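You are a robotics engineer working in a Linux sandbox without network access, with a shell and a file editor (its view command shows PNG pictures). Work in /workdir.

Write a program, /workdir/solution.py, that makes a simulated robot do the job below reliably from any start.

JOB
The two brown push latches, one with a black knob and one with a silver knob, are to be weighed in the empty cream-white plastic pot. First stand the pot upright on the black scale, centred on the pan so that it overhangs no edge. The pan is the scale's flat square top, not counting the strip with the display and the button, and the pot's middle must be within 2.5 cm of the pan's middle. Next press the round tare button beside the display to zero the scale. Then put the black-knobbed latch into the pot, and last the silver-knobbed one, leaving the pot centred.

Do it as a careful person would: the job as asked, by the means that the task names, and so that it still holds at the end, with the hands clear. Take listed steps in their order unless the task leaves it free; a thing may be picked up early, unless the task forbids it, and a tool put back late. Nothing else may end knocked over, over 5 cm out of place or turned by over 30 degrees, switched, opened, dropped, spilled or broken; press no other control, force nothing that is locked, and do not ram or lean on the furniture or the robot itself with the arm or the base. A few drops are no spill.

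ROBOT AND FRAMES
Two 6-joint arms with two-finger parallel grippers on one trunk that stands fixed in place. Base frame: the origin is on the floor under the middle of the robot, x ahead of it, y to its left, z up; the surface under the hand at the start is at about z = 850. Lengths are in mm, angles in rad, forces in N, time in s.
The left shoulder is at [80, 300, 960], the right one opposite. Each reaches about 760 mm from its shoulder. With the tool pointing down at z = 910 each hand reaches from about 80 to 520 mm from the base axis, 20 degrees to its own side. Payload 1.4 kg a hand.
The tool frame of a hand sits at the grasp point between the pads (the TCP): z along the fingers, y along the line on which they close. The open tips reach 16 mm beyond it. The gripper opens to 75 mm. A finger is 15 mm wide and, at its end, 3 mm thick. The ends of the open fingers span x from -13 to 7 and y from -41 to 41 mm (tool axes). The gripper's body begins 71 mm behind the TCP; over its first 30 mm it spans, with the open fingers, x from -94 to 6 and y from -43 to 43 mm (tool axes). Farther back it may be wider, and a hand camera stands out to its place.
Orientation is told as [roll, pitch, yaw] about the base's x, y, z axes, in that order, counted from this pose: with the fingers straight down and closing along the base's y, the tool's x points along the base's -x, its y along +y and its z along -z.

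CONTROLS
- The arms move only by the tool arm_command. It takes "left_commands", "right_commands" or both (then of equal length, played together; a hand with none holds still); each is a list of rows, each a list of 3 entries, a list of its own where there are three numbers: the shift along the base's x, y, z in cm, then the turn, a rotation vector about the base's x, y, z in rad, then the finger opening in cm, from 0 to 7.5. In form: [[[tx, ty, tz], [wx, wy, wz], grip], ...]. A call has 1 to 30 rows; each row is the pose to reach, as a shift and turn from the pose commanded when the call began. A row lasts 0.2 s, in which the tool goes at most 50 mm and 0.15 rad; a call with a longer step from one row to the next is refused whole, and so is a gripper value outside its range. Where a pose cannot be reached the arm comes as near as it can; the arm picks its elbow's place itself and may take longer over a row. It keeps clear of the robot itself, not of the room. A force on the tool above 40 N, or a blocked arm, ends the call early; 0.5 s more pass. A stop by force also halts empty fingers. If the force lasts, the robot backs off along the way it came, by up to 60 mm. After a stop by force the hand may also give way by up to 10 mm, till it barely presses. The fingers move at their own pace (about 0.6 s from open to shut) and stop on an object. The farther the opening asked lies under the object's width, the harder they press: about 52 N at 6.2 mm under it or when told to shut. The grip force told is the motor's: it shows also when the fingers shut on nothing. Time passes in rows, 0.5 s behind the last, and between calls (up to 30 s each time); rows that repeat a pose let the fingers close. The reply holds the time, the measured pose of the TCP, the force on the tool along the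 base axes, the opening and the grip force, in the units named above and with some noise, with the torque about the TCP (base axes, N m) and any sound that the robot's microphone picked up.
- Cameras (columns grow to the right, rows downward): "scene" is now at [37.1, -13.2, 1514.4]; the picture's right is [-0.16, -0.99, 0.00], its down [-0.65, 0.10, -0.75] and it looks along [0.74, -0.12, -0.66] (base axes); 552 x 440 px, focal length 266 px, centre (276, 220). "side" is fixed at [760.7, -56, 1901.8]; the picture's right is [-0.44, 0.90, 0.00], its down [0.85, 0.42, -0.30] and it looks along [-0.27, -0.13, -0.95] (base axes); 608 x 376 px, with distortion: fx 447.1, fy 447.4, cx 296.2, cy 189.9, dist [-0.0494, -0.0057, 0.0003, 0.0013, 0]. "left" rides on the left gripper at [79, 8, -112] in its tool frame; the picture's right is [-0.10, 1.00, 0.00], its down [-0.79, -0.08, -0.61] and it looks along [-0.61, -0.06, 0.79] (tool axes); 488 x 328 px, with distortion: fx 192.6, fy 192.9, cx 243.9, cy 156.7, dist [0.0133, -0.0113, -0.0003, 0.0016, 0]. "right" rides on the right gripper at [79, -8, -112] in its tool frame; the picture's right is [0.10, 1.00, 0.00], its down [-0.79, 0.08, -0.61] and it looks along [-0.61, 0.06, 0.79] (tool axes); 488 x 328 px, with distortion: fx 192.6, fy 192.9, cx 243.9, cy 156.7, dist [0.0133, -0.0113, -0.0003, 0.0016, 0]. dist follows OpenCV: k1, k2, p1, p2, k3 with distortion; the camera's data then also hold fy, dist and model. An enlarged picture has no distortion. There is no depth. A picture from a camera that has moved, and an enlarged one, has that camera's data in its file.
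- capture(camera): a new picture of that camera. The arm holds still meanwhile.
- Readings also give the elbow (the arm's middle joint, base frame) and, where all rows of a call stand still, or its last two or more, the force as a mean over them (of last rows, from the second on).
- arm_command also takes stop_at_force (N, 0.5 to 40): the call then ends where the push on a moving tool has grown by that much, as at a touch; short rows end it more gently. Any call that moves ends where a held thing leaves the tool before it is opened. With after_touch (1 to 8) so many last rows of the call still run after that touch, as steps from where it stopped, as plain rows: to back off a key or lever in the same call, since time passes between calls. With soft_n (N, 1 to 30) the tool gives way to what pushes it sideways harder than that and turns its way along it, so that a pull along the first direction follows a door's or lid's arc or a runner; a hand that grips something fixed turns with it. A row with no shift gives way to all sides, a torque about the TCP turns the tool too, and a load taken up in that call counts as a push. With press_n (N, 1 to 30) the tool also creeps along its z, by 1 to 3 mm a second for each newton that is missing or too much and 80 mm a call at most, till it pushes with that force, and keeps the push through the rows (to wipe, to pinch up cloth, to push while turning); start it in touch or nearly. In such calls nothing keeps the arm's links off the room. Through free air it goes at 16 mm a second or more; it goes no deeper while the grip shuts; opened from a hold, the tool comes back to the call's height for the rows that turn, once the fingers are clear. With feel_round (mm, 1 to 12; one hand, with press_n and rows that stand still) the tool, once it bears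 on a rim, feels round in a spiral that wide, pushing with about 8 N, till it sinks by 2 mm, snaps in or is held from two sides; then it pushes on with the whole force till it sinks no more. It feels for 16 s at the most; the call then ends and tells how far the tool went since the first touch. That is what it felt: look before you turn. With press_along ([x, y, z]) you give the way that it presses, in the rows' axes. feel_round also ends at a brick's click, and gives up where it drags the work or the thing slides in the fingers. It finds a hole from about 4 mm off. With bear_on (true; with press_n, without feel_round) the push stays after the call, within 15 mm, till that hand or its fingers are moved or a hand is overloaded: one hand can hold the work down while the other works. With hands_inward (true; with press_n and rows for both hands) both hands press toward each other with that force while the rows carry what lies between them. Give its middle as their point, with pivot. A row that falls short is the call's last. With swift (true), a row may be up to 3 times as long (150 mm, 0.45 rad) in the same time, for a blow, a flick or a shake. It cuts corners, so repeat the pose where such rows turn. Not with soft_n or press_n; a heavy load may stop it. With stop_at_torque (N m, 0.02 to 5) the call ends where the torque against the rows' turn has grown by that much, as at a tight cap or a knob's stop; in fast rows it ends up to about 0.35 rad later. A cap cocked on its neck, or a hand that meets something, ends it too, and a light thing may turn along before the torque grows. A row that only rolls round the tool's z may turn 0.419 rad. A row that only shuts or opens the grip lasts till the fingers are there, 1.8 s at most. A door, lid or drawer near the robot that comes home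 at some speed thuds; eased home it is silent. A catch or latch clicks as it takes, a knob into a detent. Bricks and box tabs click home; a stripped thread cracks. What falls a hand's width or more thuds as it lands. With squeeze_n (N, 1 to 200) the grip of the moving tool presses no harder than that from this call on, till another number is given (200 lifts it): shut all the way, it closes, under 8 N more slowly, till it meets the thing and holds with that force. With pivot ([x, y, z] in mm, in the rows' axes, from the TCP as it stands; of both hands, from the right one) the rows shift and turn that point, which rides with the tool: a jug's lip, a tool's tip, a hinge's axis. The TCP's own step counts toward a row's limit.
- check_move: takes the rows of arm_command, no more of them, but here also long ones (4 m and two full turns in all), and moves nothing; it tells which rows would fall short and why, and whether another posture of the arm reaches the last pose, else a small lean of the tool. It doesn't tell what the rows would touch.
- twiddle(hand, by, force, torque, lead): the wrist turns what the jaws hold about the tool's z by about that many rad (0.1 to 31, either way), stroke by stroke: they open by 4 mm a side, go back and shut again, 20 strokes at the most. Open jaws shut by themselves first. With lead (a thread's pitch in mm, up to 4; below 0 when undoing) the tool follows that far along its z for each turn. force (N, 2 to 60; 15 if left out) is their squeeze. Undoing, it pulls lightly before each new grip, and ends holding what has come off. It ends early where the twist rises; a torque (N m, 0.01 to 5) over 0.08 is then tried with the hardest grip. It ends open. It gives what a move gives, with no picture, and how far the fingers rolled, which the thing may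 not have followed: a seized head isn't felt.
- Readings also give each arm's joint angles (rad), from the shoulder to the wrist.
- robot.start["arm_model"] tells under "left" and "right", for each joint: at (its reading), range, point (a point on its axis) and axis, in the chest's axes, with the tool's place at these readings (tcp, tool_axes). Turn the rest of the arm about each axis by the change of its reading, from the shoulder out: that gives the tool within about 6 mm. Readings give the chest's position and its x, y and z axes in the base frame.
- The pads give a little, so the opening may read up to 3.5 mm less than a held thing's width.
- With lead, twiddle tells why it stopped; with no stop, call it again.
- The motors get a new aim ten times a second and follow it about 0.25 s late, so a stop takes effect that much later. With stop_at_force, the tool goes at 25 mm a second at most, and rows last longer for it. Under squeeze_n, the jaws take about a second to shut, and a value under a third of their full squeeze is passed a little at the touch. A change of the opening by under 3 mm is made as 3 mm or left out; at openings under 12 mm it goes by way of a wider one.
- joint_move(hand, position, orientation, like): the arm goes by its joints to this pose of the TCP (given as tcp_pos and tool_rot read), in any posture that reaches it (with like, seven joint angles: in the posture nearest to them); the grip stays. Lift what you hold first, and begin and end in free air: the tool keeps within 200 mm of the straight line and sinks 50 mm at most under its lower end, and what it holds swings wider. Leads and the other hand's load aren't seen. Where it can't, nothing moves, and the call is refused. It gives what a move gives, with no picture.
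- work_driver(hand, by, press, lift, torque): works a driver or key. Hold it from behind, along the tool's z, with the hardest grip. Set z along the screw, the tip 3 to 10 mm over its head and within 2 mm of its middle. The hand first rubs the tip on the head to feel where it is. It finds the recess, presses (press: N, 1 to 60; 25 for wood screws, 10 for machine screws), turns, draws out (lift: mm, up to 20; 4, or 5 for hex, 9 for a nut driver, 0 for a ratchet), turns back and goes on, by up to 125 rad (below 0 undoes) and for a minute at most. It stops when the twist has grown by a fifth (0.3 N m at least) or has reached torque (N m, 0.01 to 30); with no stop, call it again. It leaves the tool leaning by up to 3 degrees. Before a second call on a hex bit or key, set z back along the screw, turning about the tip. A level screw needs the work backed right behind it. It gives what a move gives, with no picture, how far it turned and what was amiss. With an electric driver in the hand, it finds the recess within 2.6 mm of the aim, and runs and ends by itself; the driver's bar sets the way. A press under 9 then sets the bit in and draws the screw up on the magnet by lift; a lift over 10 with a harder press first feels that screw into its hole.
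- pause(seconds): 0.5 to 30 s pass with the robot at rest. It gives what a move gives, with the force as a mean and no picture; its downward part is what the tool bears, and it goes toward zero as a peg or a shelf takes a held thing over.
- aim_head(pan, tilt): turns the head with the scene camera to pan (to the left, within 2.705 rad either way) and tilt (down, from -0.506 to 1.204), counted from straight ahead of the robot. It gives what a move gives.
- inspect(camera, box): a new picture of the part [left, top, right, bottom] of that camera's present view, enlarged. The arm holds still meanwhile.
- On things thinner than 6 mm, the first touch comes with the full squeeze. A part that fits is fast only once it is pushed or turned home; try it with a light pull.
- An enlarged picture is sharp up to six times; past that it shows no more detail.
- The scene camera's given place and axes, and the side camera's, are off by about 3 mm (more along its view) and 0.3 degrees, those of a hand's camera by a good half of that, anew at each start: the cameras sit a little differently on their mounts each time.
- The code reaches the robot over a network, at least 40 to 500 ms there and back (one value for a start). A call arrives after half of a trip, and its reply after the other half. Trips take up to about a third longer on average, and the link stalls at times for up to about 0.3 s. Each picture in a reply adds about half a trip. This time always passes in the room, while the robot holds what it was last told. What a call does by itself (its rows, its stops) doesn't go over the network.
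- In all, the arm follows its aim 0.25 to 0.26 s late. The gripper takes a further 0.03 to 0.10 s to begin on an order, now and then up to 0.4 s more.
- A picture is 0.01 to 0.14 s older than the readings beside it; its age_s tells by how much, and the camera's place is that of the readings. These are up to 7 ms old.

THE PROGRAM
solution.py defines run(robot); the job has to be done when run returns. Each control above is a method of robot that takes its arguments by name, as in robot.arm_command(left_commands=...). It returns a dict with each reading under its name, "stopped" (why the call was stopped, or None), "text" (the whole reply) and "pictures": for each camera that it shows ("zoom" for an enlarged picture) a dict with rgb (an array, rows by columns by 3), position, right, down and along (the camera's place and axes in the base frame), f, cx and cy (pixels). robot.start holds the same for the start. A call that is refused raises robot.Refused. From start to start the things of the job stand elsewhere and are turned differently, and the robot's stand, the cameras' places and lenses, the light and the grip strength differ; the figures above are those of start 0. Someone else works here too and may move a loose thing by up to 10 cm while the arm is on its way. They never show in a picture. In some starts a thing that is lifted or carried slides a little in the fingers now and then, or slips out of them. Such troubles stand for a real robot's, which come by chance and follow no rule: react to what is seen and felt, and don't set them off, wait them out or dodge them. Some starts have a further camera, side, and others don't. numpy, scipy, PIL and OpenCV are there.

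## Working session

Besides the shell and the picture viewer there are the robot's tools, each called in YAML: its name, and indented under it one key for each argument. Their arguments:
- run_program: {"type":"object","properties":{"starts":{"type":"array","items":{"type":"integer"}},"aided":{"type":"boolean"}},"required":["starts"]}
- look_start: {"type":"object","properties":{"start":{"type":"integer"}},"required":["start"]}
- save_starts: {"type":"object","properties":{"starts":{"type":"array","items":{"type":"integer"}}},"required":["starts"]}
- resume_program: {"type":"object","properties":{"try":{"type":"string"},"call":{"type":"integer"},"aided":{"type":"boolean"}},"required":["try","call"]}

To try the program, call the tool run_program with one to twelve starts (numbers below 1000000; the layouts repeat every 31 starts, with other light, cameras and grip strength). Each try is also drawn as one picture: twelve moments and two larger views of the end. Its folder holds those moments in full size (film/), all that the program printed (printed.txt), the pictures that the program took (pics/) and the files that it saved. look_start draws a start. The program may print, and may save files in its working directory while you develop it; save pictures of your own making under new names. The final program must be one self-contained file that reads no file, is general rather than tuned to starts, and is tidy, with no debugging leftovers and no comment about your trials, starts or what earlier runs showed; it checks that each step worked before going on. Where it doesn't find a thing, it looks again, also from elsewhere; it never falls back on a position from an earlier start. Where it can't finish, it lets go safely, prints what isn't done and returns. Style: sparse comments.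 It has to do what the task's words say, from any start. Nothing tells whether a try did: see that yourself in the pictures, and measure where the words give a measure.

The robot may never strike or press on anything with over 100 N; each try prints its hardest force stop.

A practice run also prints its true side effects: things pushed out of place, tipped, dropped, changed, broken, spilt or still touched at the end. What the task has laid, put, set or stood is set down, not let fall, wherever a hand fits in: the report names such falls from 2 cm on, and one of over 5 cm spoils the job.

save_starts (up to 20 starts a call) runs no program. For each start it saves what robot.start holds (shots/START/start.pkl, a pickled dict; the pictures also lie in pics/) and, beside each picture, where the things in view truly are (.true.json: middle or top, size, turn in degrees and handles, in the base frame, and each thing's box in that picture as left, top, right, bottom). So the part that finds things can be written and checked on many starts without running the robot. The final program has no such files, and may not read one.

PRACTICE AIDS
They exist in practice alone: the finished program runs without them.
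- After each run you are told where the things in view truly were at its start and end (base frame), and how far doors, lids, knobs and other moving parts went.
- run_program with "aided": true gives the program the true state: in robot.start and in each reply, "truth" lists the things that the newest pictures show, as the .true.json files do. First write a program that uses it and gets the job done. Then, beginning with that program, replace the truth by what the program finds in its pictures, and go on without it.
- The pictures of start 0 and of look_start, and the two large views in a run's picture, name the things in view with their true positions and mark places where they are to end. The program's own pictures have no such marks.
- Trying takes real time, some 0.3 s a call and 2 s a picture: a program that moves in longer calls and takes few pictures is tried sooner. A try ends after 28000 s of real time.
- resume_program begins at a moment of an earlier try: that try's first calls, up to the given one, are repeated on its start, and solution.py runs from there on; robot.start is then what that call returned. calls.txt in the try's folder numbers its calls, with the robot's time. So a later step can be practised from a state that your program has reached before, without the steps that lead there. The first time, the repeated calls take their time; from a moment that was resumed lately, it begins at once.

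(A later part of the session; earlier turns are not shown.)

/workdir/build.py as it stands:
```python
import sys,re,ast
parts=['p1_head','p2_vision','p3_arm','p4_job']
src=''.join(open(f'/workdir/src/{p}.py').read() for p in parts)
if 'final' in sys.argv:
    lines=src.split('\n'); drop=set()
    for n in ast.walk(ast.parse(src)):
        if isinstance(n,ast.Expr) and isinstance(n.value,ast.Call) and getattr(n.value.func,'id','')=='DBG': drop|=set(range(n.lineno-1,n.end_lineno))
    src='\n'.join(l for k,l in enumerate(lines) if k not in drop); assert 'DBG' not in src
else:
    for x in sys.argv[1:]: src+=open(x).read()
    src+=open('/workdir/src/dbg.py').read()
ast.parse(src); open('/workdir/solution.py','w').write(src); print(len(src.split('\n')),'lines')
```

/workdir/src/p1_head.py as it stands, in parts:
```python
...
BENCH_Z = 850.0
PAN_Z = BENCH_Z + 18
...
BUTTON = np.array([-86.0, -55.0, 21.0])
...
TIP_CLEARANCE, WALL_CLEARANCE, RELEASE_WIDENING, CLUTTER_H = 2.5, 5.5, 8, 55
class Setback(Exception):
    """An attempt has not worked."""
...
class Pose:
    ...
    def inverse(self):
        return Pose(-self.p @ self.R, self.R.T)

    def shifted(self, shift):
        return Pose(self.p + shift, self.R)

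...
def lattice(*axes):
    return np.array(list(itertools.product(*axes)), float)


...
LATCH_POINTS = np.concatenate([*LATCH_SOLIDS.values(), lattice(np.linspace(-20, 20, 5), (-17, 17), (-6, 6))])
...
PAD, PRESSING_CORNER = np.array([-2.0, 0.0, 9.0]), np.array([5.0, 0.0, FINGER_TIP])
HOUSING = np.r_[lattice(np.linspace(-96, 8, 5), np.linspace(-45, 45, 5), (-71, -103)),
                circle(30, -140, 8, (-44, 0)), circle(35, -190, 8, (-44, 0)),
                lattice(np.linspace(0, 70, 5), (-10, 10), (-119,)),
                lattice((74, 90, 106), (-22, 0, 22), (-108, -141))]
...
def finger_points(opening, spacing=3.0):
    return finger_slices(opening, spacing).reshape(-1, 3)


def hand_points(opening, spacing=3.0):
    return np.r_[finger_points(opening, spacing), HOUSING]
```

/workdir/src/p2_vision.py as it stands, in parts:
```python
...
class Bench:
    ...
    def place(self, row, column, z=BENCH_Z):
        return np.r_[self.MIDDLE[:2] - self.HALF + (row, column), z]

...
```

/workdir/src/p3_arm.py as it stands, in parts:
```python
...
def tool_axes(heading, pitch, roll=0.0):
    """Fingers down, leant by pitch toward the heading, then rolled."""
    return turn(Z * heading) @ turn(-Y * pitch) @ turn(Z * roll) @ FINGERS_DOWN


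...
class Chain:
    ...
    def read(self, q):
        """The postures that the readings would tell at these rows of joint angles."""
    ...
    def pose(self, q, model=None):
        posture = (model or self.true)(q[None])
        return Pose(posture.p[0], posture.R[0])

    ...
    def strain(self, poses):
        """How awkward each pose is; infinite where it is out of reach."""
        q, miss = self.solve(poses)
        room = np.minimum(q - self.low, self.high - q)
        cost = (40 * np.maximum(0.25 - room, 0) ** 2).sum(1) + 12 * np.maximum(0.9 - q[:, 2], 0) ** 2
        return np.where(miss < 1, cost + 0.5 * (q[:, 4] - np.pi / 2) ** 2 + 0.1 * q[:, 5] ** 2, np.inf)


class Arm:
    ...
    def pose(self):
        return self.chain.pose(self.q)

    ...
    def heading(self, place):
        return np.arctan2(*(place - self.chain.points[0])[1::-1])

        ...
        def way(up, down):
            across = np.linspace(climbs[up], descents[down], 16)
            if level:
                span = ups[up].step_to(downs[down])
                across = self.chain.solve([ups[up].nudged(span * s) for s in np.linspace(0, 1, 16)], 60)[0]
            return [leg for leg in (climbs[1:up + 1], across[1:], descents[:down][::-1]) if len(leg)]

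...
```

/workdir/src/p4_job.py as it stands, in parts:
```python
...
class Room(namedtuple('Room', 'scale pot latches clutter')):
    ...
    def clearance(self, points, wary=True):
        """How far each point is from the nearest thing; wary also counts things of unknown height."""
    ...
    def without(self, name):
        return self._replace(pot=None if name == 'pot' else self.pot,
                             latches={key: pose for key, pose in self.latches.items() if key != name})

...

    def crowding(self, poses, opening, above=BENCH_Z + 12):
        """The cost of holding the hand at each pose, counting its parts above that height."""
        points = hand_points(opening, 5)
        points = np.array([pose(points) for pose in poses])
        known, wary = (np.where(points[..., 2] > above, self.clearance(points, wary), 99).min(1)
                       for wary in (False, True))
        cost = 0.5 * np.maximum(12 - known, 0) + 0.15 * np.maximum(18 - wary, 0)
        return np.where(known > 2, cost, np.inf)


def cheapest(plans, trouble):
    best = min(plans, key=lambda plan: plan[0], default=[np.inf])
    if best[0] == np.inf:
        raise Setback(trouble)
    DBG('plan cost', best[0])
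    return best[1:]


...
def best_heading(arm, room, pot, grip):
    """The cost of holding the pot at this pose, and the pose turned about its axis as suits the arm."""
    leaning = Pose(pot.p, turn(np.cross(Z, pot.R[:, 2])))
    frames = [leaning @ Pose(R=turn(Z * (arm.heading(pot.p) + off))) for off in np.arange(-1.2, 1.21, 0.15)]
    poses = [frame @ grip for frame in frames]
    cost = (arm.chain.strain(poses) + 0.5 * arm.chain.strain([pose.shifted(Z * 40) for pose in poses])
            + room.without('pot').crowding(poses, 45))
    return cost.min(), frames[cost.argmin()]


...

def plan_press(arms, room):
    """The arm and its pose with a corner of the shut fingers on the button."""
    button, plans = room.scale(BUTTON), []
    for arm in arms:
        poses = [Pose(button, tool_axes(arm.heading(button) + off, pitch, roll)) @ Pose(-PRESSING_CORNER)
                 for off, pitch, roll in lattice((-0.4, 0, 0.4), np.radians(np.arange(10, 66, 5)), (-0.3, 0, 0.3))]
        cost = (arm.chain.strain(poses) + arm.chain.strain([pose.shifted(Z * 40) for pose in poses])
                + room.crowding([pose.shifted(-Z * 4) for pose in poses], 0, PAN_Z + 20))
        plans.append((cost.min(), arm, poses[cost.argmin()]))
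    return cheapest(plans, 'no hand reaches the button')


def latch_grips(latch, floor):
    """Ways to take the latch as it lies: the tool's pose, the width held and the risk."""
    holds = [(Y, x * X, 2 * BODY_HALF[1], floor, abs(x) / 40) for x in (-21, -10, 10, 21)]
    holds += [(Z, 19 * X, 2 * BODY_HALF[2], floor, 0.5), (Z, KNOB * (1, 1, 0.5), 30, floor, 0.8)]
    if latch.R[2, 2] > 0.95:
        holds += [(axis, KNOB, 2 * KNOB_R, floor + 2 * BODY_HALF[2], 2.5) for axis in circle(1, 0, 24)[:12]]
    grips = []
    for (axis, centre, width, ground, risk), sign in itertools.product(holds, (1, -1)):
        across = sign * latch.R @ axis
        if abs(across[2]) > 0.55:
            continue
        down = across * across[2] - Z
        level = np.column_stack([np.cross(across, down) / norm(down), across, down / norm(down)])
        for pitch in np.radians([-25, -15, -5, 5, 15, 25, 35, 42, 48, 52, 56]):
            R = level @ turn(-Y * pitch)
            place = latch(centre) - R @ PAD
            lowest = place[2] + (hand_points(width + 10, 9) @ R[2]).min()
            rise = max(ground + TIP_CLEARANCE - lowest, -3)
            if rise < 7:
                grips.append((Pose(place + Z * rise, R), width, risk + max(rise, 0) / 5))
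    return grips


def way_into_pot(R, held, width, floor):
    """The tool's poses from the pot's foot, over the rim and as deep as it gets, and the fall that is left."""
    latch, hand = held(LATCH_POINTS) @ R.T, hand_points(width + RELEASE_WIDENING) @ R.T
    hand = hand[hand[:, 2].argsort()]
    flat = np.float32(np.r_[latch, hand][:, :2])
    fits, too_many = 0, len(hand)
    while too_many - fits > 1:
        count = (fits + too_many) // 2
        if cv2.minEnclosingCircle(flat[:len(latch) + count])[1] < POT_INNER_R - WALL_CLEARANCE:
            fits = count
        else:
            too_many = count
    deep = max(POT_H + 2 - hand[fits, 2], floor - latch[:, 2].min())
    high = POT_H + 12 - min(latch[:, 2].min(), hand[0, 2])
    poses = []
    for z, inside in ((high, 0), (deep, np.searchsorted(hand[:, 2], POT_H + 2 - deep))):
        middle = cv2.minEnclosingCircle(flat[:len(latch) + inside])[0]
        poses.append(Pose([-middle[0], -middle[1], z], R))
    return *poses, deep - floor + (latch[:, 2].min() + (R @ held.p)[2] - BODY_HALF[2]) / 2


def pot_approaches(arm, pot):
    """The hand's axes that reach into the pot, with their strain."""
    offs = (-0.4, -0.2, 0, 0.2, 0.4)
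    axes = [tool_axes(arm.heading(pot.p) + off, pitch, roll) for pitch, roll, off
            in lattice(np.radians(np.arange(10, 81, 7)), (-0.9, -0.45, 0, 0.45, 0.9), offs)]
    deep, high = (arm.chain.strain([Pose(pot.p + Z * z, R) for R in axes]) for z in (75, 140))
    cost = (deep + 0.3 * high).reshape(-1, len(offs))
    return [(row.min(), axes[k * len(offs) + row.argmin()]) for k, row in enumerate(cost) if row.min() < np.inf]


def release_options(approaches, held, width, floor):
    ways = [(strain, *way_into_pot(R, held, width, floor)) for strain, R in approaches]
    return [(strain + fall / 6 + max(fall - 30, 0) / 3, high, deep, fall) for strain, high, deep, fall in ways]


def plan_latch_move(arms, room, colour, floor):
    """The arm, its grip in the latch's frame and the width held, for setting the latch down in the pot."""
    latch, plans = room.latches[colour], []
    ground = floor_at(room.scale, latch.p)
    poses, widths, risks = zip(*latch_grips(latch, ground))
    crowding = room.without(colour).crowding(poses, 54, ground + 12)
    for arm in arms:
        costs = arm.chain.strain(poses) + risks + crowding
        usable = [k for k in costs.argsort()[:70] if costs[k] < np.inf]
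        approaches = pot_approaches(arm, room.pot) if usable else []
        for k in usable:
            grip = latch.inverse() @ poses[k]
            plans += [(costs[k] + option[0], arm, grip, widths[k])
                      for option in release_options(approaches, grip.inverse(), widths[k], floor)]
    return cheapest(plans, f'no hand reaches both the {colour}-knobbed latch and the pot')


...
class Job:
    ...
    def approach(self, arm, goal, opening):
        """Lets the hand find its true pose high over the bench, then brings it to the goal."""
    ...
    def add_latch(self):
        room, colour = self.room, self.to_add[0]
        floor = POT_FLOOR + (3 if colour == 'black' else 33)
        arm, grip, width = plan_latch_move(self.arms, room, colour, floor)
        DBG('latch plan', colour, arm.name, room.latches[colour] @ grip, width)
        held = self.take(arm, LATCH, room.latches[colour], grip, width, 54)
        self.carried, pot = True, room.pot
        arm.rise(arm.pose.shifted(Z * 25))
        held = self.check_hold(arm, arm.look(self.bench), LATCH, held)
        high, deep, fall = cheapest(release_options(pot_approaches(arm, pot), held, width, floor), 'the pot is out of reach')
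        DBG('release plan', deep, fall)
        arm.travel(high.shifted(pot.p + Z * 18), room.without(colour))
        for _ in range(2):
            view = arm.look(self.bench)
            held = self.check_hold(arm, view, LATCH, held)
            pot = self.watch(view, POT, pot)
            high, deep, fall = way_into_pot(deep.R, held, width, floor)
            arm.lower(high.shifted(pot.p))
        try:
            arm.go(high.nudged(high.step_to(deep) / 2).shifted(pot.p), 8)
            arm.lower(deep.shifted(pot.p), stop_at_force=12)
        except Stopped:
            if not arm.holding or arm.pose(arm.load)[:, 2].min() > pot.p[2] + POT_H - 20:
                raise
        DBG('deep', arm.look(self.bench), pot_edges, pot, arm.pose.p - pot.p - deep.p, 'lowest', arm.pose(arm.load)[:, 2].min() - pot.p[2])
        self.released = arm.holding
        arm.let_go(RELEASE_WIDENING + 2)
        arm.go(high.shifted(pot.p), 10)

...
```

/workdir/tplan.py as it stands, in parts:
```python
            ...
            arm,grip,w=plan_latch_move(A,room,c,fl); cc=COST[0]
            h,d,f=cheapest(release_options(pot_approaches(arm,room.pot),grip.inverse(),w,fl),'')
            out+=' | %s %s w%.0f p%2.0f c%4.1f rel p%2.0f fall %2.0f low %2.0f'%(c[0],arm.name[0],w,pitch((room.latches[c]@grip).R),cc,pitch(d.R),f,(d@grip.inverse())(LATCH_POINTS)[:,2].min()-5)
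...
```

```bash
cd /workdir; python - <<'E'
p='/workdir/src/p4_job.py'; s=open(p).read()
s=s.replace('''    def crowding(self, poses, opening, above=BENCH_Z + 12):
        """The cost of holding the hand at each pose, counting its parts above that height."""
        points = hand_points(opening, 5)
''','''    def crowding(self, poses, points, above=BENCH_Z + 12):
        """The cost of holding these points of the hand at each pose, counting those above that height."""
''')
s=s.replace("crowding(poses, 45)","crowding(poses, hand_points(45, 6))").replace("for pose in poses], 0, PAN_Z + 20))","for pose in poses], hand_points(0, 6), PAN_Z + 20))").replace("crowding(poses, 54, ground + 12)","crowding(poses, hand_points(54, 6), ground + 12)")
s=s.replace('''            lowest = place[2] + (hand_points(width + 10, 9) @ R[2]).min()
            rise = max(ground + TIP_CLEARANCE - lowest, -3)
''','''            tips, housing = (place[2] + (points @ R[2]).min() for points in (finger_points(width + 10, 9), HOUSING))
            rise = max(ground + TIP_CLEARANCE - tips, floor + 6 - housing, -3)
''')
s=s.replace("latch, hand = held(LATCH_POINTS) @ R.T, hand_points(width + RELEASE_WIDENING) @ R.T","latch, hand = held(LATCH_POINTS) @ R.T, finger_points(width + RELEASE_WIDENING) @ R.T")
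a=s.index('def pot_approaches'); b=s.index('def plan_latch_move')
s=s[:a]+'''def pot_approaches(arm, room):
    """The hand's axes that reach into the pot, with their rough cost."""
    offs = (-0.4, -0.2, 0, 0.2, 0.4)
    axes = [tool_axes(arm.heading(room.pot.p) + off, pitch, roll) for pitch, roll, off
            in lattice(np.radians(np.arange(10, 81, 5)), (-0.8, -0.4, 0, 0.4, 0.8), offs)]
    deep, high = ([Pose(room.pot.p + Z * z - 8 * R[:, 2], R) for R in axes] for z in (80, 135))
    cost = arm.chain.strain(deep) + 0.3 * arm.chain.strain(high) + room.crowding(deep, HOUSING)
    return [(row.min(), axes[k * len(offs) + row.argmin()])
            for k, row in enumerate(cost.reshape(-1, len(offs))) if row.min() < np.inf]


def fall_cost(fall):
    return fall / 6 + max(fall - 30, 0) / 3


def plan_release(arm, room, held, width, floor):
    """The hand's axes for setting the held latch down in the pot."""
    ways = [way_into_pot(R, held, width, floor) for _, R in pot_approaches(arm, room)]
    if not ways:
        raise Setback('the pot is out of reach')
    high, deep = ([way[k].shifted(room.pot.p) for way in ways] for k in (0, 1))
    cost = arm.chain.strain(deep) + 0.3 * arm.chain.strain(high) + room.crowding(deep, HOUSING)
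    return cheapest([(c + fall_cost(way[2]), way[0].R) for c, way in zip(cost, ways)], 'the pot is out of reach')[0]


'''+s[b:]
s=s.replace("approaches = pot_approaches(arm, room.pot) if usable else []","approaches = sorted(pot_approaches(arm, room), key=lambda approach: approach[0])[:30] if usable else []")
s=s.replace('''            plans += [(costs[k] + option[0], arm, grip, widths[k])
                      for option in release_options(approaches, grip.inverse(), widths[k], floor)]
''','''            for cost, R in approaches:
                fall = way_into_pot(R, grip.inverse(), widths[k], floor)[2]
                plans.append((costs[k] + cost + fall_cost(fall), arm, grip, widths[k]))
''')
s=s.replace('''        high, deep, fall = cheapest(release_options(pot_approaches(arm, pot), held, width, floor), 'the pot is out of reach')
''','''        axes = plan_release(arm, room.without(colour), held, width, floor)
        high, deep, fall = way_into_pot(axes, held, width, floor)
''').replace("way_into_pot(deep.R, held, width, floor)","way_into_pot(axes, held, width, floor)")
open(p,'w').write(s)
p='/workdir/tplan.py'; s=open(p).read()
s=s.replace("h,d,f=cheapest(release_options(pot_approaches(arm,room.pot),grip.inverse(),w,fl),'')","h,d,f=way_into_pot(plan_release(arm,room.without(c),grip.inverse(),w,fl),grip.inverse(),w,fl)")
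open(p,'w').write(s)
E
python tplan.py
```

```text
 0 pot r p55 c0.9 | btn r p35 c0.0 gap 29 | b r w25 p 5 c 7.7 rel p25 fall 26 low 21 | s r w25 p48 c 4.3 rel p40 fall  2 low 33 t3
 1 pot l p35 c0.1 | btn l p65 c0.0 gap 40 | b r w34 p15 c 6.3 rel p50 fall 28 low 15 | s r w34 p 5 c 3.8 rel p50 fall 10 low 33 t5
 2 pot r p55 c0.8 | btn l p65 c0.0 gap 40 | b r w34 p 5 c 6.6 rel p40 fall 31 low 25 | s r w25 p48 c 4.3 rel p40 fall  2 low 33 t3
 3 pot r p55 c0.8 | btn r p30 c0.0 gap 21 | b r w34 p25 c 7.2 rel p40 fall 25 low 16 | s r w25 p52 c 5.4 rel p40 fall  7 low 34 t3
 4 pot l p45 c0.3 | btn r p30 c0.0 gap 24 | b r w34 p 5 c 8.7 rel p45 fall 33 low 25 | s r w34 p15 c 4.1 rel p45 fall 11 low 37 t4
 5 pot r p45 c0.4 | btn r p30 c0.0 gap 22 | b r w34 p25 c 5.7 rel p45 fall 23 low 10 | s r w25 p48 c 4.3 rel p40 fall  2 low 33 t4
 6 pot r p65 c1.4 | btn l p50 c0.0 gap 40 | b r w25 p35 c15.1 rel p55 fall 45 low 43 | s r w25 p35 c 6.2 rel p55 fall 15 low 43 t3
 7 pot r p35 c0.1 | btn r p65 c0.0 gap 40 | b r w34 p15 c 5.9 rel p40 fall 24 low 13 | s r w25 p52 c 5.9 rel p35 fall  6 low 35 t3
 8 pot r p45 c0.5 | btn l p65 c0.0 gap 40 | b r w34 p 5 c11.0 rel p50 fall 39 low 33 | s r w34 p35 c 6.0 rel p45 fall 20 low 50 t3
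 9 pot l p35 c0.3 | btn l p25 c0.0 gap 22 | b r w25 p 5 c11.0 rel p40 fall 35 low 28 | s r w34 p 5 c 3.0 rel p45 fall  8 low 33 t4
10 pot l p45 c0.3 | btn r p30 c0.0 gap 24 | b r w25 p 5 c 8.7 rel p40 fall 31 low 22 | s r w34 p25 c 5.0 rel p40 fall 15 low 44 t5
11 pot r p45 c0.3 | btn l p65 c0.0 gap 40 | b r w34 p 5 c 7.9 rel p40 fall 32 low 26 | s r w25 p42 c 4.2 rel p35 fall  2 low 33 t3
12 pot r p65 c1.5 | btn r p30 c0.0 gap 21 | b r w34 p15 c 6.1 rel p40 fall 24 low 13 | s r w25 p48 c 4.3 rel p40 fall  2 low 33 t4
13 pot l p35 c0.1 | btn l p65 c0.0 gap 40 | b l w25 p52 c 8.1 rel p35 fall 24 low 23 | s r w34 p15 c 4.0 rel p50 fall 10 low 34 t4
14 pot l p75 c2.2 | btn r p30 c0.0 gap 22 | b r w25 p 5 c15.9 rel p50 fall 43 low 35 | s r w25 p42 c 6.0 rel p50 fall 13 low 44 t3
15 pot r p35 c0.1 | btn l p30 c0.0 gap 24 | b r w25 p15 c 5.2 rel p20 fall 12 low  5 | s r w34 p 5 c 2.6 rel p20 fall  7 low 33 t5
16 pot l p55 c0.8 | btn r p30 c0.0 gap 23 | b r w34 p15 c 6.1 rel p35 fall 22 low 12 | s r w25 p35 c 3.8 rel p35 fall  0 low 33 t4
17 pot l p35 c0.3 | btn l p25 c0.0 gap 22 | b r w34 p 5 c 7.2 rel p45 fall 34 low 28 | s r w25 p48 c 4.3 rel p40 fall  2 low 33 t4
18 pot l p55 c0.8 | btn l p55 c0.0 gap 40 | b r w34 p 5 c13.3 rel p65 fall 46 low 38 | s r w34 p42 c 7.3 rel p65 fall 29 low 57 t3
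19 pot r p55 c0.9 | btn l p65 c0.0 gap 35 | b r w34 p25 c 6.9 rel p40 fall 25 low 16 | s r w34 p25 c 4.6 rel p35 fall 12 low 43 t4
20 pot l p45 c0.5 | btn r p30 c0.0 gap 24 | b r w34 p25 c 6.6 rel p50 fall 26 low 13 | s r w25 p52 c 7.4 rel p50 fall 14 low 46 t3
21 pot r p45 c0.6 | btn l p65 c0.0 gap 40 | b r w25 p52 c10.0 rel p40 fall 32 low 31 | s r w25 p48 c 4.3 rel p40 fall  2 low 33 t3
22 pot l p35 c0.1 | btn r p30 c0.0 gap 23 | b r w34 p25 c 6.6 rel p45 fall 23 low 10 | s r w34 p 5 c 3.5 rel p50 fall 12 low 33 t5
23 pot l p65 c1.4 | btn l p45 c0.0 gap 34 | b r w34 p15 c13.0 rel p40 fall 40 low 38 | s r w25 p52 c 6.1 rel p40 fall 11 low 38 t3
24 pot r p45 c0.4 | btn r p30 c0.0 gap 23 | b r w34 p25 c 6.4 rel p45 fall 27 low 18 | s r w25 p48 c 4.2 rel p40 fall  2 low 33 t3
25 pot l p55 c0.8 | btn r p35 c0.0 gap 34 | b r w25 p 5 c13.6 rel p45 fall 38 low 28 | s r w34 p15 c 4.1 rel p55 fall 12 low 33 t3
26 pot l p65 c1.4 | btn l p65 c0.0 gap 40 | b r w34 p 5 c 7.2 rel p45 fall 34 low 28 | s r w25 p52 c 5.5 rel p40 fall  4 low 34 t3
27 pot l p35 c0.2 | btn r p55 c0.0 gap 24 | b l w25 p52 c12.9 rel p40 fall 37 low 34 | s l w25 p48 c 4.3 rel p40 fall  2 low 33 t4
28 pot r p75 c2.3 | btn r p65 c0.0 gap 40 | b r w34 p25 c 9.8 rel p65 fall 39 low 26 | s r w25 p48 c 7.5 rel p65 fall 23 low 52 t3
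29 pot l p65 c1.4 | btn l p45 c0.0 gap 41 | b r w34 p15 c13.8 rel p80 fall 51 low 38 | s r w34 p42 c 8.1 rel p80 fall 33 low 58 t3
30 pot l p75 c2.3 | btn r p65 c0.0 gap 23 | b r w34 p 5 c10.8 rel p65 fall 40 low 27 | s r w34 p42 c 7.5 rel p65 fall 29 low 57 t3
```

```bash
cd /workdir; python - <<'E'
p='/workdir/src/p4_job.py'; s=open(p).read()
a=s.index('    def crowding('); b=s.index('def cheapest')
s=s[:a]+'''    def crowding(self, poses, points, ground=0.0):
        """The cost of holding these points of the hand at each pose; nearness to the ground is free."""
        points = np.array([pose(points) for pose in poses])
        points[..., 2] = np.maximum(points[..., 2], ground + 14)
        known, wary = (self.clearance(points, wary).min(1) for wary in (False, True))
        return np.where(known > 2, 0.5 * np.maximum(12 - known, 0) + 0.2 * np.maximum(12 - wary, 0), np.inf)


'''+s[b:]
s=s.replace("crowding(poses, hand_points(54, 6), ground + 12)","crowding(poses, hand_points(54, 6), ground)")
a=s.index('def plan_press'); b=s.index('def latch_grips')
s=s[:a]+'''def plan_press(arms, room):
    """The arm and its pose with a corner of the shut fingers on the button."""
    button, plans = room.scale(BUTTON), []
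    options = lattice((-0.4, -0.2, 0, 0.2, 0.4), np.radians(np.arange(10, 61, 5)), (-0.3, 0, 0.3))
    for arm in arms:
        poses = [Pose(button, tool_axes(arm.heading(button) + off, pitch, roll)) @ Pose(-PRESSING_CORNER)
                 for off, pitch, roll in options]
        pressed = [pose.shifted(-Z * 6) for pose in poses]
        cost = (arm.chain.strain(poses) + arm.chain.strain([pose.shifted(Z * 40) for pose in poses])
                + room.crowding(pressed, finger_points(0), PAN_Z) + room.crowding(pressed, HOUSING)
                + 2 * (options[:, 1] - 0.5) ** 2 + 3 * options[:, 2] ** 2)
        plans.append((cost.min(), arm, poses[cost.argmin()]))
    return cheapest(plans, 'no hand reaches the button')


'''+s[b:]
open(p,'w').write(s)
E
python tplan.py 0 1 6 7 13 18 20 27 28 29 30 | cut -c1-150; python build.py
```

```text
 0 pot r p55 c0.9 | btn r p30 c0.0 gap 20 | b r w25 p 5 c 7.5 rel p25 fall 26 low 21 | s r w25 p48 c 4.1 rel p40 fall  2 low 33 t3
 1 pot l p35 c0.1 | btn l p30 c0.0 gap 24 | b r w34 p15 c 5.6 rel p50 fall 28 low 15 | s r w34 p15 c 3.1 rel p45 fall 11 low 33 t5
 6 pot r p65 c1.4 | btn r p30 c0.0 gap 24 | b r w25 p35 c16.1 rel p55 fall 45 low 43 | s r w34 p35 c 5.3 rel p60 fall 21 low 48 t3
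 7 pot r p35 c0.1 | btn r p30 c0.0 gap 19 | b r w34 p15 c 5.1 rel p40 fall 24 low 13 | s r w25 p52 c 5.5 rel p35 fall  6 low 35 t3
13 pot l p35 c0.1 | btn l p30 c0.0 gap 24 | b l w25 p52 c 7.7 rel p35 fall 24 low 23 | s r w34 p15 c 3.2 rel p50 fall 10 low 34 t4
18 pot l p55 c0.8 | btn r p30 c0.0 gap 24 | b r w34 p 5 c12.8 rel p65 fall 46 low 38 | s r w34 p42 c 6.5 rel p65 fall 29 low 57 t3
20 pot l p45 c0.5 | btn r p30 c0.0 gap 24 | b r w34 p25 c 5.8 rel p50 fall 26 low 13 | s r w25 p52 c 7.0 rel p50 fall 14 low 46 t4
27 pot l p35 c0.2 | btn l p30 c0.0 gap 25 | b l w25 p52 c12.5 rel p40 fall 37 low 34 | s l w25 p48 c 4.2 rel p40 fall  2 low 33 t4
28 pot r p75 c2.3 | btn r p35 c0.0 gap 33 | b r w34 p25 c 9.1 rel p65 fall 39 low 26 | s r w25 p48 c 7.4 rel p65 fall 23 low 52 t3
29 pot l p65 c1.4 | btn r p40 c0.1 gap 40 | b r w34 p15 c13.0 rel p80 fall 51 low 38 | s r w34 p42 c 7.3 rel p80 fall 33 low 58 t3
30 pot l p75 c2.3 | btn r p35 c0.0 gap 34 | b r w34 p 5 c10.1 rel p65 fall 40 low 27 | s r w34 p42 c 6.7 rel p65 fall 29 low 57 t3
1377 lines
```

run_program:
  starts: [4,16,28,7]

```text
start 4: the program ran to its end; ended at 604 s after 386 calls; force stops 0; side effects: none; picture: runs/008_start4/film.png
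truly, at the start (base frame, mm): plastic pot middle [444.0, 200.0, 900.0], turned -68.0 degrees; parts scale pan top [547.0, 0.0, 868.0], turned -90.0 degrees; parts scale tare button middle [443.0, -55.0, 869.0], slid to -0.0 (shut 0.0, open 2.0); push latch middle [499.0, -170.0, 865.0], turned -175.0 degrees; push latch middle [547.0, -326.0, 865.0], turned 47.0 degrees; parts scale middle [529.0, 0.0, 859.0], turned -90.0 degrees; charging socket middle [699.0, -150.0, 875.0], turned 0.0 degrees
truly, at the end (base frame, mm): plastic pot middle [551.0, -1.0, 918.0], turned -93.0 degrees; parts scale pan top [547.0, 0.0, 868.0], turned -90.0 degrees; parts scale tare button middle [443.0, -55.0, 869.0], slid to -0.0 (shut 0.0, open 2.0); push latch middle [555.0, 2.0, 887.0], turned -153.0 degrees; push latch middle [547.0, -326.0, 865.0], turned 47.0 degrees
truly, parts that move: parts scale tare button slides from 0 (shut) to 2 (open) mm: -0 at the start, -0 to 0.9 on the way, -0 at the end
14 !state inf changed None tared False ['black', 'silver']
52 !state 38.93 changed None tared False ['black', 'silver']
90 !state 36.23 changed None tared False ['black', 'silver']
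130 !state 40.79 changed None tared False ['black', 'silver']
167 !state 34.74 changed None tared False ['black', 'silver']
213 !state 5.80 changed True tared False ['black', 'silver']
240 !state 5.79 changed True tared True ['black', 'silver']
266 STOP stopped in row 2 (right hand): the force on the tool changed by as much as was asked; the commanded pose now lies on the row's line, as far along as the tool got
279 !state 24.29 changed True tared True ['silver']
318 !state 40.44 changed True tared True ['silver']
356 !state 36.13 changed True tared True ['silver']
Not done: centring the pot on the pan, putting in the silver-knobbed latch
calls 386 pics 157 cpu 67

start 16: the program ran to its end; ended at 343 s after 251 calls; force stops 0; side effects: none; picture: runs/008_start16/film.png
truly, at the start (base frame, mm): plastic pot middle [440.0, 200.0, 900.0], turned 22.0 degrees; parts scale pan top [538.0, -104.0, 868.0], turned -90.0 degrees; parts scale tare button middle [434.0, -159.0, 869.0], slid to -0.0 (shut 0.0, open 2.0); push latch middle [420.0, -272.0, 865.0], turned -52.0 degrees; push latch middle [615.0, -381.0, 865.0], turned 124.0 degrees; parts scale middle [520.0, -104.0, 859.0], turned -90.0 degrees; charging socket middle [690.0, -254.0, 875.0], turned 0.0 degrees
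truly, at the end (base frame, mm): plastic pot middle [545.0, -103.0, 918.0], turned -9.0 degrees; parts scale pan top [538.0, -104.0, 868.0], turned -90.0 degrees; parts scale tare button middle [434.0, -159.0, 869.0], slid to -0.0 (shut 0.0, open 2.0); push latch middle [535.0, -106.0, 887.0], turned 19.0 degrees; push latch middle [558.0, -99.0, 909.0], turned -166.0 degrees; van curtain middle [530.0, 749.0, 851.0], its own corners [[367.0, 959.0, 851.0], [367.0, 555.0, 851.0], [685.0, 547.0, 851.0], [684.0, 949.0, 851.0]], 100% lying open
truly, parts that move: parts scale tare button slides from 0 (shut) to 2 (open) mm: -0 at the start, -0 to 2 on the way, -0 at the end
14 !state inf changed None tared False ['black', 'silver']
Setback: the pot is not where it was expected
39 !state inf changed False tared False ['black', 'silver']
Setback: the pot is not where it was expected
63 !state inf changed False tared False ['black', 'silver']
Setback: the scale is not where it was expected
104 !state inf changed False tared False ['black', 'silver']
146 !state 3.66 changed True tared False ['black', 'silver']
172 !state 3.61 changed True tared True ['black', 'silver']
211 !state 5.10 changed True tared True ['silver']
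251 !state 8.08 changed True tared True []
Done: the pot is centred, the scale was zeroed and both latches are in.
calls 251 pics 111 cpu 50

start 28: the program ran to its end; ended at 539 s after 392 calls; force stops 0; side effects: none; picture: runs/008_start28/film.png
truly, at the start (base frame, mm): plastic pot middle [576.0, 195.0, 900.0], turned -50.0 degrees; parts scale pan top [687.0, -50.0, 868.0], turned -90.0 degrees; parts scale tare button middle [583.0, -105.0, 869.0], slid to -0.0 (shut 0.0, open 2.0); push latch middle [512.0, -248.0, 865.0], turned -72.0 degrees; push latch middle [687.0, -337.0, 865.0], turned -127.0 degrees; parts scale middle [669.0, -50.0, 859.0], turned -90.0 degrees; van curtain middle [580.0, 699.0, 851.0], its own corners [[417.0, 909.0, 851.0], [417.0, 505.0, 851.0], [735.0, 497.0, 851.0], [734.0, 899.0, 851.0]], 100% lying open
truly, at the end (base frame, mm): plastic pot middle [712.0, 192.0, 900.0], turned 20.0 degrees; parts scale pan top [687.0, -50.0, 868.0], turned -90.0 degrees; parts scale tare button middle [583.0, -105.0, 869.0], slid to -0.0 (shut 0.0, open 2.0); push latch middle [512.0, -248.0, 865.0], turned -72.0 degrees; push latch middle [687.0, -337.0, 865.0], turned -127.0 degrees
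truly, parts that move: parts scale tare button slides from 0 (shut) to 2 (open) mm: -0 at the start, -0 to -0 on the way, -0 at the end
14 !state inf changed None tared False ['black', 'silver']
Setback: the pot is not where it was expected
38 !state inf changed False tared False ['black', 'silver']
Setback: the scale is not where it was expected
79 !state inf changed False tared False ['black', 'silver']
Setback: the scale is not where it was expected
121 !state inf changed False tared False ['black', 'silver']
Setback: the scale is not where it was expected
160 !state inf changed False tared False ['black', 'silver']
Setback: the scale is not where it was expected
201 !state inf changed False tared False ['black', 'silver']
Setback: the scale is not where it was expected
240 !state inf changed False tared False ['black', 'silver']
Setback: the scale is not where it was expected
281 !state inf changed False tared False ['black', 'silver']
Setback: the scale is not where it was expected
320 !state inf changed False tared False ['black', 'silver']
Setback: the scale is not where it was expected
362 !state inf changed False tared False ['black', 'silver']
Setback: the scale is not where it was expected
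Not done: centring the pot on the pan, zeroing the scale, putting in the black-knobbed latch, putting in the silver-knobbed latch
calls 392 pics 150 cpu 59

start 7: the program ran to its end; ended at 507 s after 267 calls; force stops 0; side effects: tray pot was dropped, not set down; picture: runs/008_start7/film.png
truly, at the start (base frame, mm): plastic pot middle [474.0, 73.0, 900.0], turned 102.0 degrees; parts scale pan top [588.0, -251.0, 868.0], turned -90.0 degrees; parts scale tare button middle [484.0, -306.0, 869.0], slid to -0.0 (shut 0.0, open 2.0); push latch middle [464.0, -407.0, 865.0], turned -86.0 degrees; push latch middle [706.0, -548.0, 865.0], turned -25.0 degrees; parts scale middle [570.0, -251.0, 859.0], turned -90.0 degrees; charging socket middle [740.0, -401.0, 875.0], turned 0.0 degrees; van curtain middle [580.0, 649.0, 851.0], its own corners [[417.0, 859.0, 851.0], [417.0, 455.0, 851.0], [735.0, 447.0, 851.0], [734.0, 849.0, 851.0]], 100% lying open
truly, at the end (base frame, mm): plastic pot middle [412.0, 299.0, 50.0], turned 154.0 degrees; parts scale pan top [588.0, -251.0, 868.0], turned -90.0 degrees; parts scale tare button middle [484.0, -306.0, 869.0], slid to -0.0 (shut 0.0, open 2.0); push latch middle [464.0, -407.0, 865.0], turned -86.0 degrees; push latch middle [706.0, -548.0, 865.0], turned -25.0 degrees; van curtain middle [580.0, 649.0, 851.0], its own corners [[417.0, 859.0, 851.0], [417.0, 455.0, 851.0], [735.0, 447.0, 851.0], [734.0, 849.0, 851.0]], 100% lying open
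truly, parts that move: parts scale tare button slides from 0 (shut) to 2 (open) mm: -0 at the start, -0 to -0 on the way, -0 at the end
14 !state inf changed None tared False ['black', 'silver']
Setback: the pot is not where it was expected
32 !state inf changed False tared False ['black', 'silver']
Setback: the scale is not where it was expected
72 !state inf changed False tared False ['black', 'silver']
114 !state inf changed True tared False ['black', 'silver']
Setback: the pot was not found
183 !state inf changed True tared False ['black', 'silver']
Setback: no hand reaches both the pot and the pan
Setback: the pot was not found
Setback: the pot was not found
Setback: the pot was not found
Setback: the pot was not found
Not done: centring the pot on the pan, zeroing the scale, putting in the black-knobbed latch, putting in the silver-knobbed latch
calls 267 pics 133 cpu 81
```

```bash
cd /workdir; sed -n 1,62p runs/008_start4/notes.txt | cut -c1-175
```

```text
   1 t3 l n11 d[  0.   -0.  119.5] g75 -> [304.8, 300.4, 1000.8] op 74.9 gf 0 F[-1.  0. -2.] 
   2 t6 l n14 d[-104.7  259.8   59.3] g75 -> [200.5, 558.8, 1058.6] op 74.9 gf 0 F[ 2.  0. -1.] 
   3 t10 r n11 d[-1.000e-01 -0.000e+00  1.199e+02] g75 -> [396.8, -303.3, 1002.9] op 74.9 gf 0 F[-5. -1. -4.] 
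   4 t13 r n14 d[-196.5 -256.6   57.4] g75 -> [201.1, -559.3, 1061.0] op 74.9 gf 0 F[ 2. -3.  2.] 
10 scale [533.5  -2.2 850. ] rot[ 0. -0.  0.] 0.94
11 pot [447.4 198.9 850. ] rot[-0. -0. -0.] 0.98
12 display arr None
13 latch [ 503.8 -172.7  857.3] rot[   0.    0. -175.] 0.48 -0.87
14 latch [ 552.6 -329.6  857.3] rot[ 0. -0. 46.] 0.64 0.02
14 !state inf changed None tared False ['black', 'silver']
14 plan cost 0.34
14 pot plan left [428.3 155.2 944.3] pitch 45 head -23 ydir 67/-0
   15 t25 l n14 d[ 144.1 -370.8    1.2] g45 -> [344.7, 190.1, 1065.5] op 45.1 gf 0 F[-0.  1. -1.] 
16 fix [ 344.5  190.3 1065.4] pitch 16 head -22 ydir 69/-0 [-1.8 -1.3  3.1] [-0.8 -1.6 -0.1] sd [2.  3.3 2.6]
   17 t29 l n14 d[-26.4  78.9  -8.3] g45 -> [321.3, 266.8, 1057.0] op 45.1 gf 0 F[ 4. -2.  2.] 
18 fix [ 321.1  265.4 1060.1] pitch 14 head -8 ydir 83/-0 [-1.9 -0.  -0.7] [-0.3 -0.4 -0.4] sd [1.6 3.2 2.1]
   19 t34 l n16 d[ 108.  -109.3  -58.8] g45 -> [427.6, 160.0, 997.9] op 45.1 gf 0 F[ 2. -0.  1.] 
20 fix [ 426.5  157.2 1003.7] pitch 44 head -23 ydir 67/-0 [-0.7  2.8 -1.3] [0.5 0.2 0.2] sd [1.4 3.  1.2]
20 watch pot [447.9 198.1 851. ] rot[ -0.  -0. -23.] 0.80 [ 0.49 -0.75  1.03  0.   -0.   -0.  ]
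   21 t36 l n4 d[  2.8  -4.9 -29.1] g45 -> [429.9, 155.8, 973.0] op 45.1 gf 0 F[0. 1. 2.] 
22 fix [428.1 155.5 977.7] pitch 46 head -23 ydir 67/-0 [-0.2  1.2 -0.6] [-0.1 -0.1 -0. ] sd [0.9 1.8 0.7]
22 watch pot [447.4 198.6 850.9] rot[ -0.  -0. -23.] 0.69 [-0.47  0.42 -0.13  0.   -0.   -0.  ]
   23 t38 l n4 d[  0.2  -1.3 -18. ] g45 -> [429.6, 153.5, 955.7] op 45.1 gf 0 F[-0.  2.  2.] 
   24 t40 l n3 d[ 0.4  1.3 -9.7] g45 -> [430.6, 155.0, 945.5] op 45.1 gf 0 F[ 1. -0.  2.] 
   25 t41 l n2 d[-0.9 -0.3 -4.6] g45 -> [430.0, 154.2, 941.2] op 45.1 gf 0 F[ 1. -1.  1.] 
26 fix [428.3 154.2 945.2] pitch 45 head -23 ydir 66/0 [-0.   0.6  0. ] [-0.1  0.  -0.1] sd [0.5 0.9 0.5]
26 watch pot [447.8 198.9 850.7] rot[ -0.  -0. -23.] 0.51 [ 0.44  0.38 -0.2  -0.   -0.    0.  ]
26 at grip [-0.  -0.8 -0.3]
   27 t45 l n3 d[0. 0. 0.] g0 -> [429.9, 154.2, 940.5] op 3.8 gf 37 F[-0.  0.  2.] 
   28 t47 l n4 d[ 0.2 -0.  35.9] g0 -> [426.8, 155.2, 963.7] op 3.8 gf 36 F[ 1.  1. -2.] 
   29 t48 l n3 d[ 3.5 -1.3 13.4] g0 -> [430.1, 154.2, 976.6] op 3.8 gf 36 F[ 3. -1. -2.] 
30 fix [428.3 154.4 980.6] pitch 45 head -24 ydir 66/-0 [-0.5 -0.4 -0.5] [ 0.1  0.  -0.1] sd [0.9 1.8 0.8]
30 held pot [451.  192.4 887. ] rot[ -1.  -1. -24.] 0.56 [-5.07 -3.38  3.59  0.   -0.02 -0.  ]
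   31 t51 l n6 d[ 30.4 -62.4  -0.3] g0 -> [460.3, 92.2, 983.0] op 3.8 gf 36 F[-3.  2. -2.] 
   32 t53 l n6 d[ 29.8 -63.7  -7.2] g0 -> [490.6, 29.3, 977.7] op 3.8 gf 37 F[-7.  4. -3.] 
   33 t55 l n6 d[ 30.4 -62.9  -2. ] g0 -> [522.7, -32.7, 977.3] op 3.8 gf 37 F[-6.  4. -3.] 
34 fix [521.5 -32.9 983.1] pitch 44 head -40 ydir 50/0 [ 1.6  1.6 -4.1] [0.4 0.  0.2] sd [0.7 0.9 0.5]
34 held pot [555.    0.6 886. ] rot[  0.  -0. -40.] 0.63 [ 0.22 -0.3   0.09  0.    0.   -0.  ]
34 watch scale [533.4  -1.1 850. ] rot[ 0. -0.  0.] 1.00 [-0.2   1.05  0.    0.   -0.   -0.  ]
   35 t57 l n2 d[-3.7 -1.1 -2.8] g0 -> [520.3, -34.8, 975.0] op 3.8 gf 37 F[ 2. -1.  2.] 
   36 t58 l n2 d[-0.6  1.  -5. ] g0 -> [519.1, -34.2, 962.8] op 3.8 gf 37 F[ 2. -2.  0.] 
37 fix [518.8 -33.2 963.8] pitch 43 head -40 ydir 50/0 [0.5 0.  0.3] [ 0.  -0.1  0. ] sd [0.7 0.8 0.5]
37 held pot [550.5  -1.1 870.8] rot[  0.   1. -40.] 0.65 [-0.07  0.03 -0.   -0.   -0.    0.  ]
37 watch scale [533.1  -1.5 850. ] rot[ 0. -0. -0.] 1.00 [-0.26 -0.4   0.    0.    0.   -0.  ]
   38 t61 l n2 d[-0.1  0.2 -4.4] g0 -> [521.3, -35.2, 961.2] op 3.8 gf 37 F[ 5. -3.  2.] 
   39 t62 l n2 d[-2.9  1.1 -3.2] g0 -> [520.4, -35.5, 961.1] op 3.8 gf 37 F[ 3. -2.  1.] 
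39 set down [ 3.3 -2.2  2.3]
   40 t63 l n3 d[0. 0. 0.] g28 -> [519.2, -34.7, 960.1] op 27.6 gf 0 F[ 2. -1.  1.] 
   41 t65 l n5 d[ 0.1  0.  42.2] g28 -> [517.2, -33.0, 1007.1] op 27.6 gf 0 F[-5.  4. -3.] 
   42 t71 l n27 d[-312.7  591.    50. ] g28 -> [205.3, 558.0, 1052.7] op 27.6 gf 0 F[2. 2. 2.] 
48 scale [533.6  -2.2 850. ] rot[   0.    0. -180.] 0.80
49 pot [554.5  -3.7 868. ] rot[-0. -0.  0.] 0.97
50 display None None
51 latch [ 503.8 -172.7  857.3] rot[   0.    0. -175.] 0.48 -0.85
52 latch [ 552.6 -329.6  857.3] rot[ 0. -0. 47.] 0.63 0.02
52 !state 38.93 changed None tared False ['black', 'silver']
52 plan cost 0.34
52 pot plan left [572.8  40.3 962.3] pitch 45 head -23 ydir 67/-0
   53 t85 l n24 d[ 237.9 -451.3    4.3] g45 -> [440.8, 104.7, 1059.2] op 44.8 gf 0 F[-5.  3. -3.] 
54 fix [ 440.8  104.8 1061. ] pitch 21 head -28 ydir 63/-0 [-0.6 -0.5  1.1] [-0.1 -0.4 -0. ] sd [1.1 1.5 1.4]
   55 t90 l n16 d[132.  -65.9 -38.7] g45 -> [569.9, 40.2, 1022.3] op 44.8 gf 0 F[-9.  5. -4.] 
56 fix [ 569.3   41.6 1025.2] pitch 44 head -23 ydir 67/0 [ 0.8  0.1 -0.4] [-0.2 -0.  -0.2] sd [1.2 2.  1.4]
```

```bash
cd /workdir; cat > nt.sh <<'E'
#!/bin/bash
# nt.sh run from to : notes between call numbers
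awk -v a=$2 -v b=$3 '$1>=a && $1<=b' runs/$1/notes.txt | grep -v "plan cost" | cut -c1-${4:-165}
E
chmod +x nt.sh; for s in 16 28 7; do echo == $s; grep -E "watch|held|setback|^[0-9]+ pot " runs/008_start$s/notes.txt | head -22 | cut -c1-150; done
```

```text
== 16
11 pot [437.4 194.6 850. ] rot[-0.  0. -0.] 0.99
14 pot plan left [442.7 242.  946.1] pitch 55 head -7 ydir 83/-0
20 watch pot [437.8 193.8 849.8] rot[-0.  0. -7.] 0.92 [ 0.42 -0.85 -0.17 -0.   -0.    0.  ]
22 watch pot [437.8 193.9 849.7] rot[-0.  0. -7.] 0.70 [-0.03  0.17 -0.11 -0.   -0.    0.  ]
26 watch pot [437.9 193.6 851.2] rot[-0.  0. -7.] 0.46 [ 0.16 -0.33  1.48  0.   -0.    0.  ]
26 setback the pot is not where it was expected
36 pot [437.4 194.6 850. ] rot[-0.  0. -0.] 0.99
39 pot plan left [417.3 151.3 946.1] pitch 55 head -24 ydir 66/-0
43 watch pot [437.7 194.8 849.8] rot[ -0.   0. -24.] 0.95 [ 0.37  0.24 -0.18 -0.    0.   -0.  ]
45 watch pot [437.3 194.2 850.1] rot[ -0.   0. -24.] 0.65 [-0.47 -0.68  0.25 -0.    0.   -0.  ]
50 watch pot [437.2 194.6 851.3] rot[ -0.   0. -24.] 0.42 [-0.11  0.44  1.27 -0.   -0.    0.  ]
50 setback the pot is not where it was expected
60 pot [437.4 194.6 850. ] rot[-0.  0. -0.] 0.99
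63 pot plan left [417.3 151.3 946.1] pitch 55 head -24 ydir 66/-0
67 watch pot [438.2 195.5 849.7] rot[ -0.   0. -24.] 0.95 [ 0.84  0.87 -0.29 -0.    0.   -0.  ]
69 watch pot [437.4 194.9 850.1] rot[ -0.   0. -24.] 0.66 [-0.85 -0.54  0.41  0.    0.    0.  ]
74 watch pot [437.1 194.8 851.3] rot[ -0.   0. -24.] 0.41 [-0.26 -0.15  1.14 -0.   -0.    0.  ]
78 held pot [441.9 190.8 889.1] rot[ -0.  -3. -24.] 0.43 [-9.13 -3.24  3.38 -0.   -0.07  0.01]
82 held pot [ 545.9 -123.8  887.2] rot[ -2.  -2. -49.] 0.63 [-8.79 -4.38  9.13  0.02 -0.05 -0.02]
82 watch scale [ 517.3 -112.1  850. ] rot[-0. -0. -0.] 0.00 [0. 0. 0. 0. 0. 0.]
82 setback the scale is not where it was expected
101 pot [449.3 179.8 850. ] rot[-0.  0. -0.] 0.99
== 28
11 pot [570.  191.7 850. ] rot[-0.  0. -0.] 0.99
14 pot plan right [603.2 156.7 948.9] pitch 75 head 35 ydir 125/0
20 watch pot [577.  190.7 856.7] rot[-0.  0. 35.] 0.59 [ 7.02 -0.91  6.66  0.   -0.    0.  ]
22 watch pot [577.3 191.6 856.2] rot[-0.  0. 35.] 0.51 [ 0.23  0.86 -0.46 -0.   -0.   -0.  ]
25 watch pot [577.3 192.1 858.4] rot[-0.  0. 35.] 0.44 [ 0.06  0.52  2.19  0.   -0.   -0.  ]
25 setback the pot is not where it was expected
35 pot [570.  191.7 850. ] rot[-0.  0. -0.] 0.99
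38 pot plan right [603.2 156.7 948.9] pitch 75 head 35 ydir 125/0
42 watch pot [575.1 193.  857.2] rot[-0.  0. 35.] 0.69 [ 5.06  1.31  7.19  0.   -0.   -0.  ]
44 watch pot [575.5 194.1 857.7] rot[-0.  0. 35.] 0.49 [ 0.44  1.09  0.5  -0.   -0.   -0.  ]
48 watch pot [576.8 192.7 859.7] rot[-0.  0. 35.] 0.48 [ 1.31 -1.31  2.   -0.   -0.    0.  ]
54 held pot [592.9 202.1 897.9] rot[ 2. -3. 35.] 0.43 [-6.58 -0.81 12.48 -0.   -0.05  0.02]
58 held pot [697.7 -50.2 893.4] rot[ 2. -4. 13.] 0.39 [-7.43 -0.32 13.16 -0.01 -0.06  0.02]
58 watch scale [664.6 -52.7 850. ] rot[0. 0. 0.] 0.00 [0. 0. 0. 0. 0. 0.]
58 setback the scale is not where it was expected
76 pot [586.  197.9 850. ] rot[-0.  0. -0.] 0.98
79 pot plan left [576.4 150.6 948.9] pitch 75 head -20 ydir 70/-0
85 watch pot [595.1 195.5 847.4] rot[ -0.   0. -20.] 0.80 [ 9.17 -2.32 -2.59 -0.   -0.    0.  ]
87 watch pot [595.5 194.7 847.8] rot[ -0.   0. -20.] 0.44 [ 0.32 -0.79  0.38 -0.   -0.   -0.  ]
91 watch pot [596.4 194.5 850.3] rot[ -0.   0. -20.] 0.38 [ 0.97 -0.19  2.54 -0.   -0.   -0.  ]
96 held pot [606.8 187.3 885.5] rot[  0.  -3. -20.] 0.41 [-3.91 -0.81  8.13 -0.   -0.04  0.01]
100 held pot [691.5 -61.7 897.9] rot[ -1.  -3. -47.] 0.44 [-3.83 -0.93  8.21 -0.   -0.04  0.  ]
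== 7
11 pot [483.2  67.5 840.4] rot[-0.  0. -0.] 1.00
14 pot plan right [441.7  91.5 935.4] pitch 35 head 58 ydir 148/-0
20 watch pot [489.5  57.5 845.1] rot[-0.  0. 58.] 0.09 [  6.33 -10.04   4.69   0.    -0.     0.  ]
20 setback the pot is not where it was expected
29 pot [544.2 130.8 840.4] rot[-0.  0. -0.] 0.98
32 pot plan right [569.9  91.1 936.7] pitch 55 head 33 ydir 123/-0
36 watch pot [537.2 130.6 848.3] rot[-0.  0. 33.] 0.84 [-6.96 -0.24  7.95 -0.    0.   -0.  ]
38 watch pot [537.3 131.  848.9] rot[-0.  0. 33.] 0.58 [ 0.05  0.46  0.53  0.   -0.   -0.  ]
42 watch pot [537.9 131.1 850. ] rot[-0.  0. 33.] 0.53 [ 0.65  0.03  1.13  0.   -0.   -0.  ]
47 held pot [536.3 132.8 894.5] rot[ 1.  1. 33.] 0.55 [ 6.53  2.25  3.61 -0.01  0.02  0.02]
52 held pot [ 593.7 -252.   896. ] rot[1. 0. 5.] 0.61 [ 0.96  0.15 -0.98  0.    0.02 -0.  ]
52 watch scale [ 572.4 -254.3  850. ] rot[ 0.  0. -0.] 0.00 [-1.49 -0.06 -0.    0.    0.   -0.  ]
52 setback the scale is not where it was expected
69 pot [545.6 133.1 840.7] rot[-0.  0. -0.] 0.98
72 pot plan right [504.6 157.9 936.7] pitch 55 head 59 ydir 149/-0
76 watch pot [540.7 132.1 848.3] rot[-0.  0. 59.] 0.81 [-4.91 -1.07  7.68  0.   -0.    0.  ]
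78 watch pot [540.6 132.4 848.9] rot[-0.  0. 59.] 0.56 [-0.05  0.38  0.61  0.    0.   -0.  ]
80 watch pot [540.3 132.8 850.2] rot[-0.  0. 59.] 0.53 [-0.37  0.32  1.22  0.   -0.   -0.  ]
83 held pot [538.8 131.1 901. ] rot[-1. -1. 59.] 0.57 [ 0.11  0.94 -1.08  0.01 -0.02 -0.01]
88 held pot [ 601.6 -253.5  888.7] rot[-1. -5. 14.] 0.62 [-3.84 -2.2   8.86  0.01 -0.09 -0.02]
88 watch scale [ 567.5 -256.9  850. ] rot[0. 0. 0.] 0.95 [-6.41 -2.76 -0.    0.    0.    0.  ]
92 held pot [ 586.3 -257.8  879.7] rot[ 0. -0. 13.] 0.62 [-0.05  0.07  0.12 -0.   -0.    0.  ]
```

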